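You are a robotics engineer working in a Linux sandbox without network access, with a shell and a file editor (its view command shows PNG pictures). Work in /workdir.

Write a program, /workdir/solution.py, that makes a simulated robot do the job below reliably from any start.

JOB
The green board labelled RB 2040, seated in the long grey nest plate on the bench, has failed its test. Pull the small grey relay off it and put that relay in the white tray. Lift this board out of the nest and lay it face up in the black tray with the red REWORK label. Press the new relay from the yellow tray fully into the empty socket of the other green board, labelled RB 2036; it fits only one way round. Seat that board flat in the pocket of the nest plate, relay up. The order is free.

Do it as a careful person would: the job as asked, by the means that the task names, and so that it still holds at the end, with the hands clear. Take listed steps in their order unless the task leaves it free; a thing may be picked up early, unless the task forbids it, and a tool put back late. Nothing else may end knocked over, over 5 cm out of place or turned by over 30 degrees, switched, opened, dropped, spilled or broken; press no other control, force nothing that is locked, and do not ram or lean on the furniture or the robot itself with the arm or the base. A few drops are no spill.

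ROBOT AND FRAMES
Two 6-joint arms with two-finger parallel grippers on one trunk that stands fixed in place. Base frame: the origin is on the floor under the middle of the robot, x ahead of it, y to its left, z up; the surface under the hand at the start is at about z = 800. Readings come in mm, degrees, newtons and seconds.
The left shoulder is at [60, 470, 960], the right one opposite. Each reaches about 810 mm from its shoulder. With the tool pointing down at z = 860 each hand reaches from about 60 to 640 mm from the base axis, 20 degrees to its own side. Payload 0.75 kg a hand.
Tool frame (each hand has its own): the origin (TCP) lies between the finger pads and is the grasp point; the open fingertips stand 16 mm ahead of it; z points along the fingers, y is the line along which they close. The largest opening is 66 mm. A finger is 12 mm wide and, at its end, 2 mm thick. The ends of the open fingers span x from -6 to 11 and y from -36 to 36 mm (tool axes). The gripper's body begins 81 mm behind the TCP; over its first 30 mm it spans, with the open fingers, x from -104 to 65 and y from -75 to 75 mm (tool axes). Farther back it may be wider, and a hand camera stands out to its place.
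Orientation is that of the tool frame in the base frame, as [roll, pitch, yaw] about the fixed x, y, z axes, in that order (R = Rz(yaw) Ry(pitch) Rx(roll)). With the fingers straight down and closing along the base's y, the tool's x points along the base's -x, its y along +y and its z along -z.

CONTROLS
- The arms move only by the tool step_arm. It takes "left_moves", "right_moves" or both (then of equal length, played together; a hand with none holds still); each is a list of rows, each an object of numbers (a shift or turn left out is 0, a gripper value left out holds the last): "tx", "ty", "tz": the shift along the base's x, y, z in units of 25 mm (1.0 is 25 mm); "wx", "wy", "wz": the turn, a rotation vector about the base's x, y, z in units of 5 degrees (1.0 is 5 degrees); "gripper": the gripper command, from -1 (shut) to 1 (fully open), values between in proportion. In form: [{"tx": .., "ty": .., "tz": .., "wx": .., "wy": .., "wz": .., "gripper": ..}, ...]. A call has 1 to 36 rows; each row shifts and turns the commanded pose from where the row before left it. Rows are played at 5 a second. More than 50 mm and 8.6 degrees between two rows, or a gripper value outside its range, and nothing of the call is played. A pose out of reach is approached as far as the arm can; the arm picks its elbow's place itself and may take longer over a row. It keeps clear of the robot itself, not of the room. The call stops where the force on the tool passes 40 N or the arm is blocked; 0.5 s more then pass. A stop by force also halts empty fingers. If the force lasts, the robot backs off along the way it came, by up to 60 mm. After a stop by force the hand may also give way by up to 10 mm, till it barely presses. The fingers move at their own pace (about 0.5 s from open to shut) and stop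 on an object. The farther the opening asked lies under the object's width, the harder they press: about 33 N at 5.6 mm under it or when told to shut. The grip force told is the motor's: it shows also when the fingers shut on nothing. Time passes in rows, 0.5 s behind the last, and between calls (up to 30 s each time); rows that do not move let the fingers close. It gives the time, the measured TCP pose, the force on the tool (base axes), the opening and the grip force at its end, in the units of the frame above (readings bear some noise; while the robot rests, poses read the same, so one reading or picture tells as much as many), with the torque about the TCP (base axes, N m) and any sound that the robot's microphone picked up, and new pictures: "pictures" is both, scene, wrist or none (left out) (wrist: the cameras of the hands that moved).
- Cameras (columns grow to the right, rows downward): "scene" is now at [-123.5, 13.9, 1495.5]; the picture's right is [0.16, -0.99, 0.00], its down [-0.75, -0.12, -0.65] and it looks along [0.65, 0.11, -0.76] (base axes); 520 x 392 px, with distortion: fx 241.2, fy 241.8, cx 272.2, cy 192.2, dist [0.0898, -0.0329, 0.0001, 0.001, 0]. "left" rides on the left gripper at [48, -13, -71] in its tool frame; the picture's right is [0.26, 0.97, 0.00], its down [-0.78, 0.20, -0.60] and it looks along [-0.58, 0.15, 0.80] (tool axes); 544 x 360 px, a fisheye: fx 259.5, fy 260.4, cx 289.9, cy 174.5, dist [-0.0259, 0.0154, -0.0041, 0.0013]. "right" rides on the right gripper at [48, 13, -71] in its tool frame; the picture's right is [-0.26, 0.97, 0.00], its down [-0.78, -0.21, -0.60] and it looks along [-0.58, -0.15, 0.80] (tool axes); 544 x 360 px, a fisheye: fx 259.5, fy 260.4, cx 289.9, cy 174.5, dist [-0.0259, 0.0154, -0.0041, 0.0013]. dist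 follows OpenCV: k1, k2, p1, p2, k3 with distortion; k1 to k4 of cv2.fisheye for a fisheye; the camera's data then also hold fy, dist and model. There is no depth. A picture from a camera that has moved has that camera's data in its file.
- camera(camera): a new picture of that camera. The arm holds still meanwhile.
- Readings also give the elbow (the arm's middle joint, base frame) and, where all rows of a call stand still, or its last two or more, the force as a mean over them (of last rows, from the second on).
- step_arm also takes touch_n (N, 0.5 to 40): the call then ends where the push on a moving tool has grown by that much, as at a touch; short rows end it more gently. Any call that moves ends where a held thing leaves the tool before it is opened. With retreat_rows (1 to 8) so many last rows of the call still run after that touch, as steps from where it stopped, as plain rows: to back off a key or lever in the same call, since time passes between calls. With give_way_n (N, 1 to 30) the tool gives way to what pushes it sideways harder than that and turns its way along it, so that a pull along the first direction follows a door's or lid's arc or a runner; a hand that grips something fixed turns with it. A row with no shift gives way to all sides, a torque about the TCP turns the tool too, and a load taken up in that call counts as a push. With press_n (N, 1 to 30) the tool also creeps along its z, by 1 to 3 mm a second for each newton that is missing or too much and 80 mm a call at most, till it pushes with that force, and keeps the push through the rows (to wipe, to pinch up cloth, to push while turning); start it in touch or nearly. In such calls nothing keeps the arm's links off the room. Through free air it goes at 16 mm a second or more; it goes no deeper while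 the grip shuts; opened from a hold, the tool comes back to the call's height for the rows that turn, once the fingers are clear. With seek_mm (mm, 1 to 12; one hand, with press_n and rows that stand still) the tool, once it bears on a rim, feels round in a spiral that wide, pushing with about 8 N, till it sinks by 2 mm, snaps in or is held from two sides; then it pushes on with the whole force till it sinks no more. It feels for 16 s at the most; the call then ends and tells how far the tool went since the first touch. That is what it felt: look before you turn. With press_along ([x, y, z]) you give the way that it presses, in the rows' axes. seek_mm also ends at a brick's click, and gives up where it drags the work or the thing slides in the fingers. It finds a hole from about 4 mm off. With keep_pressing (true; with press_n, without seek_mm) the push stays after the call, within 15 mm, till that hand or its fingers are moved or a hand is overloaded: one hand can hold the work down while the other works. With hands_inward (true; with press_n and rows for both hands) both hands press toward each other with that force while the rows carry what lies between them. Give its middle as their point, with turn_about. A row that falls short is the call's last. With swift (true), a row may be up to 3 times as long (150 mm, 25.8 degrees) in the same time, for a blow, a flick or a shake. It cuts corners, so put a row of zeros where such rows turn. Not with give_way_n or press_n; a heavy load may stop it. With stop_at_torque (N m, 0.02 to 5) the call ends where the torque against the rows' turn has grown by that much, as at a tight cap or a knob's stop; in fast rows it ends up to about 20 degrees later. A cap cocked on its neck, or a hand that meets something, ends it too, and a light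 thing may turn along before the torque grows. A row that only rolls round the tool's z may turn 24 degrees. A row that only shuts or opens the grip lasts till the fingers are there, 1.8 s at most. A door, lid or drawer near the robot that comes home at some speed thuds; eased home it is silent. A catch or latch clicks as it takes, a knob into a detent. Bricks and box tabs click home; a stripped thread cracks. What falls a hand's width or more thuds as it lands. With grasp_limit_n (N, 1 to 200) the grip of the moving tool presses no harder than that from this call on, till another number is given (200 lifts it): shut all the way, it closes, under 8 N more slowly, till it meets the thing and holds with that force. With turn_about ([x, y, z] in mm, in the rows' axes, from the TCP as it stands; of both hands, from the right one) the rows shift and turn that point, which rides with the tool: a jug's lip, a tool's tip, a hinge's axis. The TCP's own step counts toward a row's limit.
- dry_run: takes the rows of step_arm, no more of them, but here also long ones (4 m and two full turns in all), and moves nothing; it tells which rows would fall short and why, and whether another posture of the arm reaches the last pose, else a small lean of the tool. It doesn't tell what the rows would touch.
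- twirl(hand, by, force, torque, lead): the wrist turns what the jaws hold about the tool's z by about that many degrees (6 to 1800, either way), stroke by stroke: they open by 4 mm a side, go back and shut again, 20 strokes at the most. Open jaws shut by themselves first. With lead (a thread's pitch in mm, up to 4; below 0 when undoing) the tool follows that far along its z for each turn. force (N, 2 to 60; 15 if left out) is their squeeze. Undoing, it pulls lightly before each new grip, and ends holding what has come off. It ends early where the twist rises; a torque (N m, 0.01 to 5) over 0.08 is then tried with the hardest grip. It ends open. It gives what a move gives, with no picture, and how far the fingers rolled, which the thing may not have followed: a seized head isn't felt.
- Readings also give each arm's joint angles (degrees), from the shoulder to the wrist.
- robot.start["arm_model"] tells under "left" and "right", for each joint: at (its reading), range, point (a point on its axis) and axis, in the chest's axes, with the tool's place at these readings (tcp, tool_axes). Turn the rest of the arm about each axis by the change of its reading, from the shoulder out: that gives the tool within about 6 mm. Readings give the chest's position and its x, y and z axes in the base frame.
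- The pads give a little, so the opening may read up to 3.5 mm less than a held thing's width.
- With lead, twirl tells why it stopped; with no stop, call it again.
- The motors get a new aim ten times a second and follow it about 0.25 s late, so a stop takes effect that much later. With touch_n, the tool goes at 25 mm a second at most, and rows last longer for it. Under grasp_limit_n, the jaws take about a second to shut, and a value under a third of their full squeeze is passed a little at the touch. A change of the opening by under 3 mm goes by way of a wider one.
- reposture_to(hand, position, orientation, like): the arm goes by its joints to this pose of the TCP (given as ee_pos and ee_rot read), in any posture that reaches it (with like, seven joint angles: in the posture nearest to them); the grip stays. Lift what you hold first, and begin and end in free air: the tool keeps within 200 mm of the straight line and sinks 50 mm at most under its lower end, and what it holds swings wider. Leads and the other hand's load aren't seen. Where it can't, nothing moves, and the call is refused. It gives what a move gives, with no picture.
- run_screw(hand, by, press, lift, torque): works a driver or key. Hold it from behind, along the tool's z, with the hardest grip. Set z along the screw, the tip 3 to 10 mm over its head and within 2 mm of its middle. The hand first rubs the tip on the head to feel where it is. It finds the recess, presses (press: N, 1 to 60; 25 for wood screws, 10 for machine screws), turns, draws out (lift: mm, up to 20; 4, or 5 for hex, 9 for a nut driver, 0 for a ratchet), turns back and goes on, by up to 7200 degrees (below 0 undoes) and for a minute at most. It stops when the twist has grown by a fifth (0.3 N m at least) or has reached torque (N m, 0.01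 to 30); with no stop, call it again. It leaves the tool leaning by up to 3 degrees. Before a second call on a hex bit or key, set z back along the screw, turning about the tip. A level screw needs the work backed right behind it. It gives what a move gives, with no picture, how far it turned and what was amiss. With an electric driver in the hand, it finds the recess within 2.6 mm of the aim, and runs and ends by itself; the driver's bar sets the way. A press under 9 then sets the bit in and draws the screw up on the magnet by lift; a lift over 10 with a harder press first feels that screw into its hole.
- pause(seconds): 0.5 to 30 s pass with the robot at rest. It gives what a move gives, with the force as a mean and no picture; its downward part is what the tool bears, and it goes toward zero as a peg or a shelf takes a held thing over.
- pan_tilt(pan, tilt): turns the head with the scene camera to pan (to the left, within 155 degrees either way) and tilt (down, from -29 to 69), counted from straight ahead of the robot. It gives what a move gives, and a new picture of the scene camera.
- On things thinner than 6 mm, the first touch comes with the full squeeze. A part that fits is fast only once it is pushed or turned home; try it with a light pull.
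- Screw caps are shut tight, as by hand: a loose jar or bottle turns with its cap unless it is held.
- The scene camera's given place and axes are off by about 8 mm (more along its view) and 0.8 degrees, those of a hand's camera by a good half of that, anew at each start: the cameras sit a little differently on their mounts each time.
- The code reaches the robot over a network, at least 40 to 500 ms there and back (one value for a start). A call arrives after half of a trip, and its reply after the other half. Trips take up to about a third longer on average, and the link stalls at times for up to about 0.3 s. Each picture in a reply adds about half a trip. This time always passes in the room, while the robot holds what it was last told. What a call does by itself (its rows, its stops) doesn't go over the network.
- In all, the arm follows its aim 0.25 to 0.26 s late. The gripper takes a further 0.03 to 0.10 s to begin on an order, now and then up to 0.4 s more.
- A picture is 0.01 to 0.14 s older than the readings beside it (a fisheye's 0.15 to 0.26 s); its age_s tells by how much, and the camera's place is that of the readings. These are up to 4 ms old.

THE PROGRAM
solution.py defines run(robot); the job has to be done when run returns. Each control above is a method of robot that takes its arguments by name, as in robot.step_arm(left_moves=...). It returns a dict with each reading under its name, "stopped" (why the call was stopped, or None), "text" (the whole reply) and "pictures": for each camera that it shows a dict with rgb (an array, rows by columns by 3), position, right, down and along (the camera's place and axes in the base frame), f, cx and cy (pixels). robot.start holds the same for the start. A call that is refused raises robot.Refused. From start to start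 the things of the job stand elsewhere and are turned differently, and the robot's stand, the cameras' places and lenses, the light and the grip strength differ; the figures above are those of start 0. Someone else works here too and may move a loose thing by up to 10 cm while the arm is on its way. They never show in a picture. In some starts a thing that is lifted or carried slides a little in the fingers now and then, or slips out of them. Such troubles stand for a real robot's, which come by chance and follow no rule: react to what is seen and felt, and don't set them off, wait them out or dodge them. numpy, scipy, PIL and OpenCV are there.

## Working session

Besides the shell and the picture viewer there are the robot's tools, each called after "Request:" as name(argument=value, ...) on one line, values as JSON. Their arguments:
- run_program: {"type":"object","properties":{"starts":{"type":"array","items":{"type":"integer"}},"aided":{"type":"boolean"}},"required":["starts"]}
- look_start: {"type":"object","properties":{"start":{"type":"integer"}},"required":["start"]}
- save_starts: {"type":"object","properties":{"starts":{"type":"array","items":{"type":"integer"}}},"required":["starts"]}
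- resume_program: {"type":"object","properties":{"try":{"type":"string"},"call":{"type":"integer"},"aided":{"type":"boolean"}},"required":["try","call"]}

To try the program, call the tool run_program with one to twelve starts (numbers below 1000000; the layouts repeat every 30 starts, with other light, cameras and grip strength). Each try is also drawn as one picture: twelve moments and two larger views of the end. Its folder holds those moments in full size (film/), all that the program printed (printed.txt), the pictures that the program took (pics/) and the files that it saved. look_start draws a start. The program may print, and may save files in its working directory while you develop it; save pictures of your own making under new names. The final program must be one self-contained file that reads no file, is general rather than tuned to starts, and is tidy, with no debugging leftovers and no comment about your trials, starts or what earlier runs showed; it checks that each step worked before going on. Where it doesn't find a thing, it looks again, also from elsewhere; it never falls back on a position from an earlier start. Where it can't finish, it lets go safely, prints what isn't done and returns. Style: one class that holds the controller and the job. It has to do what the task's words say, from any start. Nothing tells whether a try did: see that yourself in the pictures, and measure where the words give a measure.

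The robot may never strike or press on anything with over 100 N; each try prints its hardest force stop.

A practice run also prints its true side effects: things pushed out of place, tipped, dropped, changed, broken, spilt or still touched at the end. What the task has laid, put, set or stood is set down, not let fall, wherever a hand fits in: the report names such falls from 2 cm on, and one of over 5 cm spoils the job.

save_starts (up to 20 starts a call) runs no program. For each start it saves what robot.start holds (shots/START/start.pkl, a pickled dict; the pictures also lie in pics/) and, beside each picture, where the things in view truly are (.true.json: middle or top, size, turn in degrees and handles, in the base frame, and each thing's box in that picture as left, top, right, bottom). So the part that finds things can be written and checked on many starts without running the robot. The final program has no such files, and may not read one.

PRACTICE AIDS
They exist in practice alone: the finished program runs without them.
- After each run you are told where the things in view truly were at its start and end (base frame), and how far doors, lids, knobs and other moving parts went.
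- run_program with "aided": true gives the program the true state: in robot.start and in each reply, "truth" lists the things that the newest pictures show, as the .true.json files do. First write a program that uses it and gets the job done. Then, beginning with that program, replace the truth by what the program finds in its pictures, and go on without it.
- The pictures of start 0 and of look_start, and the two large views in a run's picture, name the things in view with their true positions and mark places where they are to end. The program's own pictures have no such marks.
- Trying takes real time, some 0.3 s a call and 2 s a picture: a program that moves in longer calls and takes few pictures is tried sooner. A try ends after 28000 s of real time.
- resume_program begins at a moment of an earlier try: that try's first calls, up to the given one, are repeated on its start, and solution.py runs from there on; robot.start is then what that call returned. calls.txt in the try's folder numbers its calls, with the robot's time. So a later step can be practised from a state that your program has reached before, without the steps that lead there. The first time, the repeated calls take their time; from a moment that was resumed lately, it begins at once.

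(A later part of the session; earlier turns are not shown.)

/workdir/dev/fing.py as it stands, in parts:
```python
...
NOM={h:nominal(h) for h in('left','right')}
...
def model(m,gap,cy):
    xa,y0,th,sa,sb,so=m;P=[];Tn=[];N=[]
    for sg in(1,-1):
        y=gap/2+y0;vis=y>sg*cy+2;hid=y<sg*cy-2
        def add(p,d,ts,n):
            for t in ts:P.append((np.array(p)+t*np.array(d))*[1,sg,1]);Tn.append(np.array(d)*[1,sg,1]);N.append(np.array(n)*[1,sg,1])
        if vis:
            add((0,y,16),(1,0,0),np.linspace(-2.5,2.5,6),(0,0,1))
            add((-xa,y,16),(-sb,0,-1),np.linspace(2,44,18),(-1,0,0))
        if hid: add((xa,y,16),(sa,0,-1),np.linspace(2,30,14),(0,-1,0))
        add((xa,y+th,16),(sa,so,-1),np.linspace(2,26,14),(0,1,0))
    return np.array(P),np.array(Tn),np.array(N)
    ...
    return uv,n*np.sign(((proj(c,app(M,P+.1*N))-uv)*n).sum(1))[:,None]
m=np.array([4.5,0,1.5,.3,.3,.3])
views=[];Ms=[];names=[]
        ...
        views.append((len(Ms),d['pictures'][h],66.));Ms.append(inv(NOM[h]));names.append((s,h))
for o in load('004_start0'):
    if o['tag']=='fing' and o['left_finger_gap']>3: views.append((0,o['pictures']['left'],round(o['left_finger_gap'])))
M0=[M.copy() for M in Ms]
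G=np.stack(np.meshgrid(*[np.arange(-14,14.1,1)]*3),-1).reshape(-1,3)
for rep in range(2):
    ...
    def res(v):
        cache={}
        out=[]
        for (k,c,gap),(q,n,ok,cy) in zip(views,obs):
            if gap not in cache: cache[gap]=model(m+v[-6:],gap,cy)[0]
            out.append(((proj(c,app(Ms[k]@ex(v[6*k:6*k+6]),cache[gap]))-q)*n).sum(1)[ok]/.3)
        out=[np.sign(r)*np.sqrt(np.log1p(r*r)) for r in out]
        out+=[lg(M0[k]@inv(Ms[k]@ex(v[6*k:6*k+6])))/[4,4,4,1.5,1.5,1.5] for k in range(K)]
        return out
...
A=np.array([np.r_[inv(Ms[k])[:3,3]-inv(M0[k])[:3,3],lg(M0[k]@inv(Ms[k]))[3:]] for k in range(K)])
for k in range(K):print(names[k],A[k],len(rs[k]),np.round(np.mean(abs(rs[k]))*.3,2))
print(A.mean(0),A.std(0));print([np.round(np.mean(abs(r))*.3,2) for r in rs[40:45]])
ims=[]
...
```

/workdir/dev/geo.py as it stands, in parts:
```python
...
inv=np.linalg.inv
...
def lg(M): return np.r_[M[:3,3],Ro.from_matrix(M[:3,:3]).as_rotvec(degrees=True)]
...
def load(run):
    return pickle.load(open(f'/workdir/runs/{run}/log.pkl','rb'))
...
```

Request:
run_program(starts=[0,3,5,8,9,16], aided=true)

```text
start 0: the program ran to its end; ended at 128 s after 82 calls; force stops 2, the hardest at 40 N; side effects: none; picture: runs/005_start0/film.png
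truly, at the start (base frame, mm): relay board middle [500.0, 112.0, 816.0], turned 90.0 degrees; plug-in relay middle [496.0, 130.0, 820.0], turned 90.0 degrees; weighing tray middle [301.0, 156.0, 817.0], turned -101.0 degrees; rework tray top [297.0, -110.0, 804.0], turned -88.0 degrees; empty-socket board middle [289.0, 305.0, 806.0], turned 90.0 degrees; grey nest pocket top [500.0, 112.0, 809.0], turned 90.0 degrees; lid valve lever middle [552.0, -445.0, 896.0], turned to -25.0 degrees (shut -25.0, open 25.0); plug-in relay middle [445.0, 367.0, 810.0], turned 90.0 degrees; relay tray middle [430.0, 392.0, 809.0], turned 90.0 degrees; tool drawer middle [408.0, -410.0, 617.0], slid to 0.0 (shut 0.0, open 380.0); nest plate middle [500.0, 82.0, 812.0], turned 90.0 degrees
truly, at the end (base frame, mm): relay board middle [500.0, 112.0, 816.0], turned 90.0 degrees; plug-in relay middle [496.0, 130.0, 820.0], turned 90.0 degrees; weighing tray middle [301.0, 156.0, 817.0], turned -101.0 degrees; rework tray top [297.0, -110.0, 804.0], turned -88.0 degrees; empty-socket board middle [289.0, 305.0, 806.0], turned 90.0 degrees; grey nest pocket top [500.0, 112.0, 809.0], turned 90.0 degrees; plug-in relay middle [445.0, 367.0, 810.0], turned 90.0 degrees; relay tray middle [430.0, 392.0, 809.0], turned 90.0 degrees; lid valve lever middle [552.0, -445.0, 896.0], turned to -25.0 degrees (shut -25.0, open 25.0); rework tray middle [297.0, -110.0, 811.0], turned -88.0 degrees; start button middle [555.0, 547.0, 860.0], slid to -0.0 (shut 0.0, open 4.0); reset button middle [555.0, 605.0, 860.0], slid to -0.0 (shut 0.0, open 4.0); emergency stop button middle [620.0, 555.0, 878.0], slid to 0.0 (shut 0.0, open 8.0); tool drawer middle [408.0, -410.0, 617.0], slid to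 0.0 (shut 0.0, open 380.0); nest plate middle [500.0, 82.0, 812.0], turned 90.0 degrees
truly, parts that move: lid valve lever turns from -25 (shut) to 25 (open) degrees: -25 at the start, -25 to -25 on the way, -25 at the end; tool drawer slides from 0 (shut) to 380 (open) mm: 0 at the start, 0 to 0 on the way, 0 at the end; start button slides from 0 (shut) to 4 (open) mm: -0 at the start, -0 to -0 on the way, -0 at the end; emergency stop button slides from 0 (shut) to 8 (open) mm: 0 at the start, 0 to 0 on the way, 0 at the end; reset button slides from 0 (shut) to 4 (open) mm: -0 at the start, -0 to -0 on the way, -0 at the end; acrylic lid turns from 0 (shut) to 80 (open) degrees: -0 at the start, -0 to -0 on the way, -0 at the end; outer clamp bar turns from 0 (shut) to 88 (open) degrees: 0 at the start, 0 to 0 on the way, 0 at the end; outer toggle clamp turns from 0 (shut) to 58 (open) degrees: -0 at the start, -0 to -0 on the way, -0 at the end

start 3: the program ran to its end; ended at 99 s after 82 calls; force stops 0; side effects: none; picture: runs/005_start3/film.png
truly, at the start (base frame, mm): relay board middle [500.0, 18.0, 816.0], turned 90.0 degrees; plug-in relay middle [496.0, 36.0, 820.0], turned 90.0 degrees; weighing tray middle [320.0, 18.0, 817.0], turned 90.0 degrees; rework tray top [330.0, -202.0, 804.0], turned 90.0 degrees; empty-socket board middle [305.0, 180.0, 806.0], turned -113.0 degrees; grey nest pocket top [500.0, 18.0, 809.0], turned 90.0 degrees; plug-in relay middle [445.0, 273.0, 810.0], turned 90.0 degrees; relay tray middle [430.0, 298.0, 809.0], turned 90.0 degrees; rework tray middle [330.0, -202.0, 811.0], turned 90.0 degrees; nest plate middle [500.0, -12.0, 812.0], turned 90.0 degrees; start button middle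 [555.0, 447.0, 860.0], slid to -0.0 (shut 0.0, open 4.0); emergency stop button middle [620.0, 455.0, 878.0], slid to 0.0 (shut 0.0, open 8.0); reset button middle [555.0, 505.0, 860.0], slid to -0.0 (shut 0.0, open 4.0)
truly, at the end (base frame, mm): relay board middle [500.0, 18.0, 816.0], turned 90.0 degrees; plug-in relay middle [496.0, 36.0, 820.0], turned 90.0 degrees; weighing tray middle [320.0, 18.0, 817.0], turned 90.0 degrees; rework tray top [330.0, -202.0, 804.0], turned 90.0 degrees; empty-socket board middle [305.0, 180.0, 806.0], turned -113.0 degrees; grey nest pocket top [500.0, 18.0, 809.0], turned 90.0 degrees; relay tray middle [430.0, 298.0, 809.0], turned 90.0 degrees; plug-in relay middle [445.0, 273.0, 810.0], turned 90.0 degrees; rework tray middle [330.0, -202.0, 811.0], turned 90.0 degrees; reset button middle [555.0, 505.0, 860.0], slid to -0.0 (shut 0.0, open 4.0); lid valve lever middle [552.0, -545.0, 896.0], turned to -25.0 degrees (shut -25.0, open 25.0); emergency stop button middle [620.0, 455.0, 878.0], slid to 0.0 (shut 0.0, open 8.0)
truly, parts that move: start button slides from 0 (shut) to 4 (open) mm: -0 at the start, -0 to -0 on the way, -0 at the end; emergency stop button slides from 0 (shut) to 8 (open) mm: 0 at the start, 0 to 0 on the way, 0 at the end; reset button slides from 0 (shut) to 4 (open) mm: -0 at the start, -0 to -0 on the way, -0 at the end; lid valve lever turns from -25 (shut) to 25 (open) degrees: -25 at the start, -25 to -25 on the way, -25 at the end; acrylic lid turns from 0 (shut) to 80 (open) degrees: -0 at the start, -0 to -0 on the way, -0 at the end; outer clamp bar turns from 0 (shut) to 88 (open) degrees: 0 at the start, 0 to 0 on the way, 0 at the end; outer toggle clamp turns from 0 (shut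) to 58 (open) degrees: -0 at the start, -0 to -0 on the way, -0 at the end; mode dial turns from 0 (shut) to 120 (open) degrees: 0 at the start, 0 to 0 on the way, 0 at the end

start 5: the program ran to its end; ended at 124 s after 82 calls; force stops 0; side effects: none; picture: runs/005_start5/film.png
truly, at the start (base frame, mm): relay board middle [551.0, 10.0, 816.0], turned 90.0 degrees; plug-in relay middle [547.0, 28.0, 820.0], turned 90.0 degrees; weighing tray middle [371.0, 10.0, 817.0], turned 90.0 degrees; rework tray top [381.0, -210.0, 804.0], turned 90.0 degrees; empty-socket board middle [286.0, 159.0, 806.0], turned 114.0 degrees; grey nest pocket top [551.0, 10.0, 809.0], turned 90.0 degrees; rework tray middle [381.0, -210.0, 811.0], turned 90.0 degrees; plug-in relay middle [496.0, 265.0, 810.0], turned 90.0 degrees; relay tray middle [481.0, 290.0, 809.0], turned 90.0 degrees; nest plate middle [551.0, -20.0, 812.0], turned 90.0 degrees
truly, at the end (base frame, mm): relay board middle [551.0, 10.0, 816.0], turned 90.0 degrees; plug-in relay middle [547.0, 28.0, 820.0], turned 90.0 degrees; weighing tray middle [371.0, 10.0, 817.0], turned 90.0 degrees; rework tray top [381.0, -210.0, 804.0], turned 90.0 degrees; empty-socket board middle [286.0, 159.0, 806.0], turned 114.0 degrees; grey nest pocket top [551.0, 10.0, 809.0], turned 90.0 degrees; rework tray middle [381.0, -210.0, 811.0], turned 90.0 degrees; relay tray middle [481.0, 290.0, 809.0], turned 90.0 degrees; plug-in relay middle [496.0, 265.0, 810.0], turned 90.0 degrees; lid valve lever middle [552.0, -495.0, 896.0], turned to -25.0 degrees (shut -25.0, open 25.0); start button middle [555.0, 497.0, 860.0], slid to -0.0 (shut 0.0, open 4.0); reset button middle [555.0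, 555.0, 860.0], slid to -0.0 (shut 0.0, open 4.0); emergency stop button middle [620.0, 505.0, 878.0], slid to 0.0 (shut 0.0, open 8.0)
truly, parts that move: lid valve lever turns from -25 (shut) to 25 (open) degrees: -25 at the start, -25 to -25 on the way, -25 at the end; acrylic lid turns from 0 (shut) to 80 (open) degrees: -0 at the start, -0 to -0 on the way, -0 at the end; start button slides from 0 (shut) to 4 (open) mm: -0 at the start, -0 to -0 on the way, -0 at the end; outer toggle clamp turns from 0 (shut) to 58 (open) degrees: -0 at the start, -0 to -0 on the way, -0 at the end; emergency stop button slides from 0 (shut) to 8 (open) mm: 0 at the start, 0 to 0 on the way, 0 at the end; outer clamp bar turns from 0 (shut) to 88 (open) degrees: 0 at the start, 0 to 0 on the way, 0 at the end; inner clamp bar turns from 0 (shut) to 88 (open) degrees: 0 at the start, 0 to 0 on the way, 0 at the end; inner toggle clamp turns from 0 (shut) to 58 (open) degrees: -0 at the start, -0 to -0 on the way, -0 at the end

start 8: the program ran to its end; ended at 135 s after 82 calls; force stops 0; side effects: none; picture: runs/005_start8/film.png
truly, at the start (base frame, mm): relay board middle [500.0, -108.0, 816.0], turned 90.0 degrees; plug-in relay middle [496.0, -90.0, 820.0], turned 90.0 degrees; weighing tray middle [316.0, -116.0, 817.0], turned 179.0 degrees; rework tray top [330.0, -328.0, 804.0], turned 90.0 degrees; empty-socket board middle [287.0, 63.0, 806.0], turned 74.0 degrees; grey nest pocket top [500.0, -108.0, 809.0], turned 90.0 degrees; plug-in relay middle [445.0, 147.0, 810.0], turned 90.0 degrees; relay tray middle [430.0, 172.0, 809.0], turned 90.0 degrees; rework tray middle [330.0, -328.0, 811.0], turned 90.0 degrees; lid valve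 lever middle [552.0, -445.0, 896.0], turned to -25.0 degrees (shut -25.0, open 25.0); nest plate middle [500.0, -138.0, 812.0], turned 90.0 degrees
truly, at the end (base frame, mm): relay board middle [500.0, -108.0, 816.0], turned 90.0 degrees; plug-in relay middle [496.0, -90.0, 820.0], turned 90.0 degrees; weighing tray middle [316.0, -116.0, 817.0], turned 179.0 degrees; rework tray top [330.0, -328.0, 804.0], turned 90.0 degrees; empty-socket board middle [287.0, 63.0, 806.0], turned 74.0 degrees; grey nest pocket top [500.0, -108.0, 809.0], turned 90.0 degrees; rework tray middle [330.0, -328.0, 811.0], turned 90.0 degrees; lid valve lever middle [552.0, -445.0, 896.0], turned to -25.0 degrees (shut -25.0, open 25.0); relay tray middle [430.0, 172.0, 809.0], turned 90.0 degrees; plug-in relay middle [445.0, 147.0, 810.0], turned 90.0 degrees; start button middle [555.0, 547.0, 860.0], slid to -0.0 (shut 0.0, open 4.0); nest plate middle [500.0, -138.0, 812.0], turned 90.0 degrees; tool drawer middle [408.0, -410.0, 617.0], slid to 0.0 (shut 0.0, open 380.0)
truly, parts that move: lid valve lever turns from -25 (shut) to 25 (open) degrees: -25 at the start, -25 to -25 on the way, -25 at the end; tool drawer slides from 0 (shut) to 380 (open) mm: 0 at the start, 0 to 0 on the way, 0 at the end; acrylic lid turns from 0 (shut) to 80 (open) degrees: -0 at the start, -0 to -0 on the way, -0 at the end; inner clamp bar turns from 0 (shut) to 88 (open) degrees: 0 at the start, 0 to 0 on the way, 0 at the end; inner toggle clamp turns from 0 (shut) to 58 (open) degrees: -0 at the start, -0 to -0 on the way, -0 at the end; start button slides from 0 (shut) to 4 (open) mm: -0 at the start, -0 to -0 on the way, -0 at the end; reset button slides from 0 (shut) to 4 (open)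 mm: -0 at the start, -0 to -0 on the way, -0 at the end; emergency stop button slides from 0 (shut) to 8 (open) mm: 0 at the start, 0 to 0 on the way, 0 at the end

start 9: the program ran to its end; ended at 131 s after 82 calls; force stops 0; side effects: none; picture: runs/005_start9/film.png
truly, at the start (base frame, mm): relay board middle [455.0, 10.0, 816.0], turned 90.0 degrees; plug-in relay middle [451.0, 28.0, 820.0], turned 90.0 degrees; weighing tray middle [275.0, 10.0, 817.0], turned 90.0 degrees; rework tray top [285.0, -210.0, 804.0], turned 90.0 degrees; empty-socket board middle [276.0, 165.0, 806.0], turned 178.0 degrees; grey nest pocket top [455.0, 10.0, 809.0], turned 90.0 degrees; plug-in relay middle [400.0, 265.0, 810.0], turned 90.0 degrees; relay tray middle [385.0, 290.0, 809.0], turned 90.0 degrees; nest plate middle [455.0, -20.0, 812.0], turned 90.0 degrees; rework tray middle [285.0, -210.0, 811.0], turned 90.0 degrees; start button middle [555.0, 497.0, 860.0], slid to -0.0 (shut 0.0, open 4.0)
truly, at the end (base frame, mm): relay board middle [455.0, 10.0, 816.0], turned 90.0 degrees; plug-in relay middle [451.0, 28.0, 820.0], turned 90.0 degrees; weighing tray middle [275.0, 10.0, 817.0], turned 90.0 degrees; rework tray top [285.0, -210.0, 804.0], turned 90.0 degrees; empty-socket board middle [276.0, 165.0, 806.0], turned 178.0 degrees; grey nest pocket top [455.0, 10.0, 809.0], turned 90.0 degrees; relay tray middle [385.0, 290.0, 809.0], turned 90.0 degrees; plug-in relay middle [400.0, 265.0, 810.0], turned 90.0 degrees; rework tray middle [285.0, -210.0, 811.0], turned 90.0 degrees; lid valve lever middle [552.0, -495.0, 896.0], turned to -25.0 degrees (shut -25.0, open 25.0); start button middle [555.0, 497.0,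 860.0], slid to -0.0 (shut 0.0, open 4.0); reset button middle [555.0, 555.0, 860.0], slid to -0.0 (shut 0.0, open 4.0); emergency stop button middle [620.0, 505.0, 878.0], slid to 0.0 (shut 0.0, open 8.0); nest plate middle [455.0, -20.0, 812.0], turned 90.0 degrees
truly, parts that move: start button slides from 0 (shut) to 4 (open) mm: -0 at the start, -0 to -0 on the way, -0 at the end; lid valve lever turns from -25 (shut) to 25 (open) degrees: -25 at the start, -25 to -25 on the way, -25 at the end; acrylic lid turns from 0 (shut) to 80 (open) degrees: -0 at the start, -0 to -0 on the way, -0 at the end; outer clamp bar turns from 0 (shut) to 88 (open) degrees: 0 at the start, 0 to 0 on the way, 0 at the end; outer toggle clamp turns from 0 (shut) to 58 (open) degrees: -0 at the start, -0 to -0 on the way, -0 at the end; reset button slides from 0 (shut) to 4 (open) mm: -0 at the start, -0 to -0 on the way, -0 at the end; emergency stop button slides from 0 (shut) to 8 (open) mm: 0 at the start, 0 to 0 on the way, 0 at the end; mode dial turns from 0 (shut) to 120 (open) degrees: 0 at the start, 0 to 0 on the way, 0 at the end

start 16: the program ran to its end; ended at 126 s after 82 calls; force stops 0; side effects: none; picture: runs/005_start16/film.png
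truly, at the start (base frame, mm): relay board middle [500.0, 24.0, 816.0], turned 90.0 degrees; plug-in relay middle [496.0, 42.0, 820.0], turned 90.0 degrees; weighing tray middle [320.0, 24.0, 817.0], turned 90.0 degrees; rework tray top [299.0, -237.0, 804.0], turned -93.0 degrees; empty-socket board middle [295.0, 278.0, 806.0], turned 1.0 degrees; grey nest pocket top [500.0, 24.0, 809.0], turned 90.0 degrees; rework tray middle [299.0, -237.0, 811.0], turned -93.0 degrees; plug-in relay middle [445.0, 279.0, 810.0], turned 90.0 degrees; relay tray middle [430.0, 304.0, 809.0], turned 90.0 degrees; nest plate middle [500.0, -6.0, 812.0], turned 90.0 degrees; start button middle [555.0, 447.0, 860.0], slid to -0.0 (shut 0.0, open 4.0)
truly, at the end (base frame, mm): relay board middle [500.0, 24.0, 816.0], turned 90.0 degrees; plug-in relay middle [496.0, 42.0, 820.0], turned 90.0 degrees; weighing tray middle [320.0, 24.0, 817.0], turned 90.0 degrees; rework tray top [299.0, -237.0, 804.0], turned -93.0 degrees; empty-socket board middle [295.0, 278.0, 806.0], turned 1.0 degrees; grey nest pocket top [500.0, 24.0, 809.0], turned 90.0 degrees; relay tray middle [430.0, 304.0, 809.0], turned 90.0 degrees; rework tray middle [299.0, -237.0, 811.0], turned -93.0 degrees; plug-in relay middle [445.0, 279.0, 810.0], turned 90.0 degrees; start button middle [555.0, 447.0, 860.0], slid to -0.0 (shut 0.0, open 4.0); reset button middle [555.0, 505.0, 860.0], slid to -0.0 (shut 0.0, open 4.0); lid valve lever middle [552.0, -545.0, 896.0], turned to -25.0 degrees (shut -25.0, open 25.0); emergency stop button middle [620.0, 455.0, 878.0], slid to 0.0 (shut 0.0, open 8.0); mode dial middle [580.0, 580.0, 864.0], turned to 0.0 degrees (shut 0.0, open 120.0); tester power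 switch middle [580.0, 648.0, 864.0], turned to 60.0 degrees (shut 0.0, open 60.0)
truly, parts that move: start button slides from 0 (shut) to 4 (open) mm: -0 at the start, -0 to -0 on the way, -0 at the end; lid valve lever turns from -25 (shut) to 25 (open) degrees: -25 at the start, -25 to -25 on the way, -25 at the end; emergency stop button slides from 0 (shut) to 8 (open) mm: 0 at the start, 0 to 0 on the way, 0 at the end; reset button slides from 0 (shut) to 4 (open) mm: -0 at the start, -0 to -0 on the way, -0 at the end; acrylic lid turns from 0 (shut) to 80 (open) degrees: -0 at the start, -0 to -0 on the way, -0 at the end; outer clamp bar turns from 0 (shut) to 88 (open) degrees: 0 at the start, 0 to 0 on the way, 0 at the end; outer toggle clamp turns from 0 (shut) to 58 (open) degrees: -0 at the start, -0 to -0 on the way, -0 at the end; mode dial turns from 0 (shut) to 120 (open) degrees: 0 at the start, 0 to 0 on the way, 0 at the end
```

```bash
cd /workdir/dev; python3 - <<'E'
s=open('fing.py').read()
s=s.replace("xa,y0,th,sa,sb,so=m","xa,y0,th,sa,sb,so,si=m").replace("(-sb,0,-1)","(-sb,si,-1)").replace("(sa,0,-1)","(sa,si,-1)")
s=s.replace("m=np.array([4.5,0,1.5,.3,.3,.3])","m=np.array([5,0.3,1.0,.25,.25,.32,.05])").replace("v[-6:]","v[-7:]").replace("6*K+6","6*K+7").replace(",-6:]",",-7:]")
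s=s.replace("""for o in load('004_start0'):
    if o['tag']=='fing' and o['left_finger_gap']>3: views.append((0,o['pictures']['left'],round(o['left_finger_gap'])))""","""for s in (0,3,5,8,9,16):
  for o in load(f'005_start{s}'):
    if o['tag']=='fing':
        h=list(o['pictures'])[0];views.append((2*s+(h=='right'),o['pictures'][h],round(o[h+'_finger_gap'])))""")
s=s.replace("if gap not in cache: cache[gap]=model(m+v[-7:],gap,cy)[0]","key=gap if gap>60 else (gap,cy)\n            if key not in cache: cache[key]=model(m+v[-7:],gap,cy)[0]").replace("cache[gap]","cache[key]")
s=s.replace("vis=y>sg*cy+2;hid=y<sg*cy-2","vis=gap/2>sg*cy+1;hid=gap/2<sg*cy-7")
s=s.replace("*[np.arange(-14,14.1,1)]*3","np.arange(-13,13.1),np.arange(-10,10.1),np.arange(-22,22.1)").replace("[4,4,4,1.5,1.5,1.5]","[4,4,7,.5,.5,.5]")
s=s.replace("for k in range(K):print(names[k]","for k in range(0):print(names[k]").replace("print(A.mean(0),A.std(0))","print(A[::2].mean(0),A[::2].std(0),A[1::2].mean(0),A[1::2].std(0));print(np.std([lg(M0[k]@inv(Ms[k])) for k in range(K)],0));pickle.dump((names,Ms,NOM),open('mounts.pkl','wb'))").replace("print([np.round(np.mean(abs(r))*.3,2) for r in rs[40:45]])","print(np.array([np.mean(abs(r))*.3 for r in rs[:len(views)]]))").replace("[36:]","[45:54]")
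open('fing.py','w').write(s)
E
time python3 fing.py
```

```text
[[0.2559, -0.7757, -0.5769, 48.0238], [0.9667, 0.2054, 0.1527, -12.8368], [0.0001, -0.5967, 0.8025, -70.9472], [0.0, 0.0, 0.0, 1.0]]
[[-0.2563, -0.7757, -0.5767, 47.9559], [0.9666, -0.2055, -0.1531, 12.7303], [0.0002, -0.5966, 0.8025, -70.7814], [0.0, 0.0, 0.0, 1.0]]
7 [4.895, 0.0185, 1.7888, 0.2075, 0.3539, 0.4167, 0.0968] 0.11182587985132199
4 [4.87, -0.0033, 1.9196, 0.1997, 0.3621, 0.4372, 0.1002] 0.10432537610122523
2.5 [4.8643, -0.0046, 1.9487, 0.1997, 0.3627, 0.4371, 0.1004] 0.10018891230408508
7 [4.8709, 0.0091, 1.9588, 0.1997, 0.3636, 0.4374, 0.101] 0.11256346726273905
4 [4.8688, 0.0026, 1.9591, 0.2, 0.3634, 0.4373, 0.1009] 0.10723314011107611
2.5 [4.869, 0.0031, 1.9348, 0.1997, 0.3638, 0.4386, 0.101] 0.1015476217339601
[-4.5  -0.75  3.7  -0.11  0.47 -0.11] [4.27 3.98 9.64 0.2  0.31 0.27] [-5.99 -0.14  4.18 -0.03  0.1  -0.09] [3.71 3.69 9.82 0.36 0.87 0.47]
[4.09 4.45 9.6  0.3  0.68 0.39]
[0.12 0.13 0.13 0.14 0.08 0.13 0.09 0.27 0.07 0.13 0.15 0.26 0.1  0.08 0.09 0.09 0.11 0.11 0.14 0.39 0.1  0.15 0.12 0.11 0.11 0.09 0.08 0.1  0.09 0.08 0.07 0.09 0.12 0.1  0.1  0.07 0.09 0.08 0.11
 0.13 0.1  0.11 0.12 0.18 0.12 0.11 0.13 0.19 0.12 0.12 0.1  0.17 0.21 0.36 0.37 0.46 0.13 0.17 0.34 0.45 0.24 0.38 0.37 0.5  0.13 0.09 0.08 0.15 0.13 0.13 0.13 0.21 0.1  0.1  0.11 0.13 0.4  0.24
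 0.42 0.47 0.12 0.11 0.1  0.15 0.11 0.12 0.13 0.18]
real	1m12.773s
user	1m12.347s
sys	0m0.717s
```

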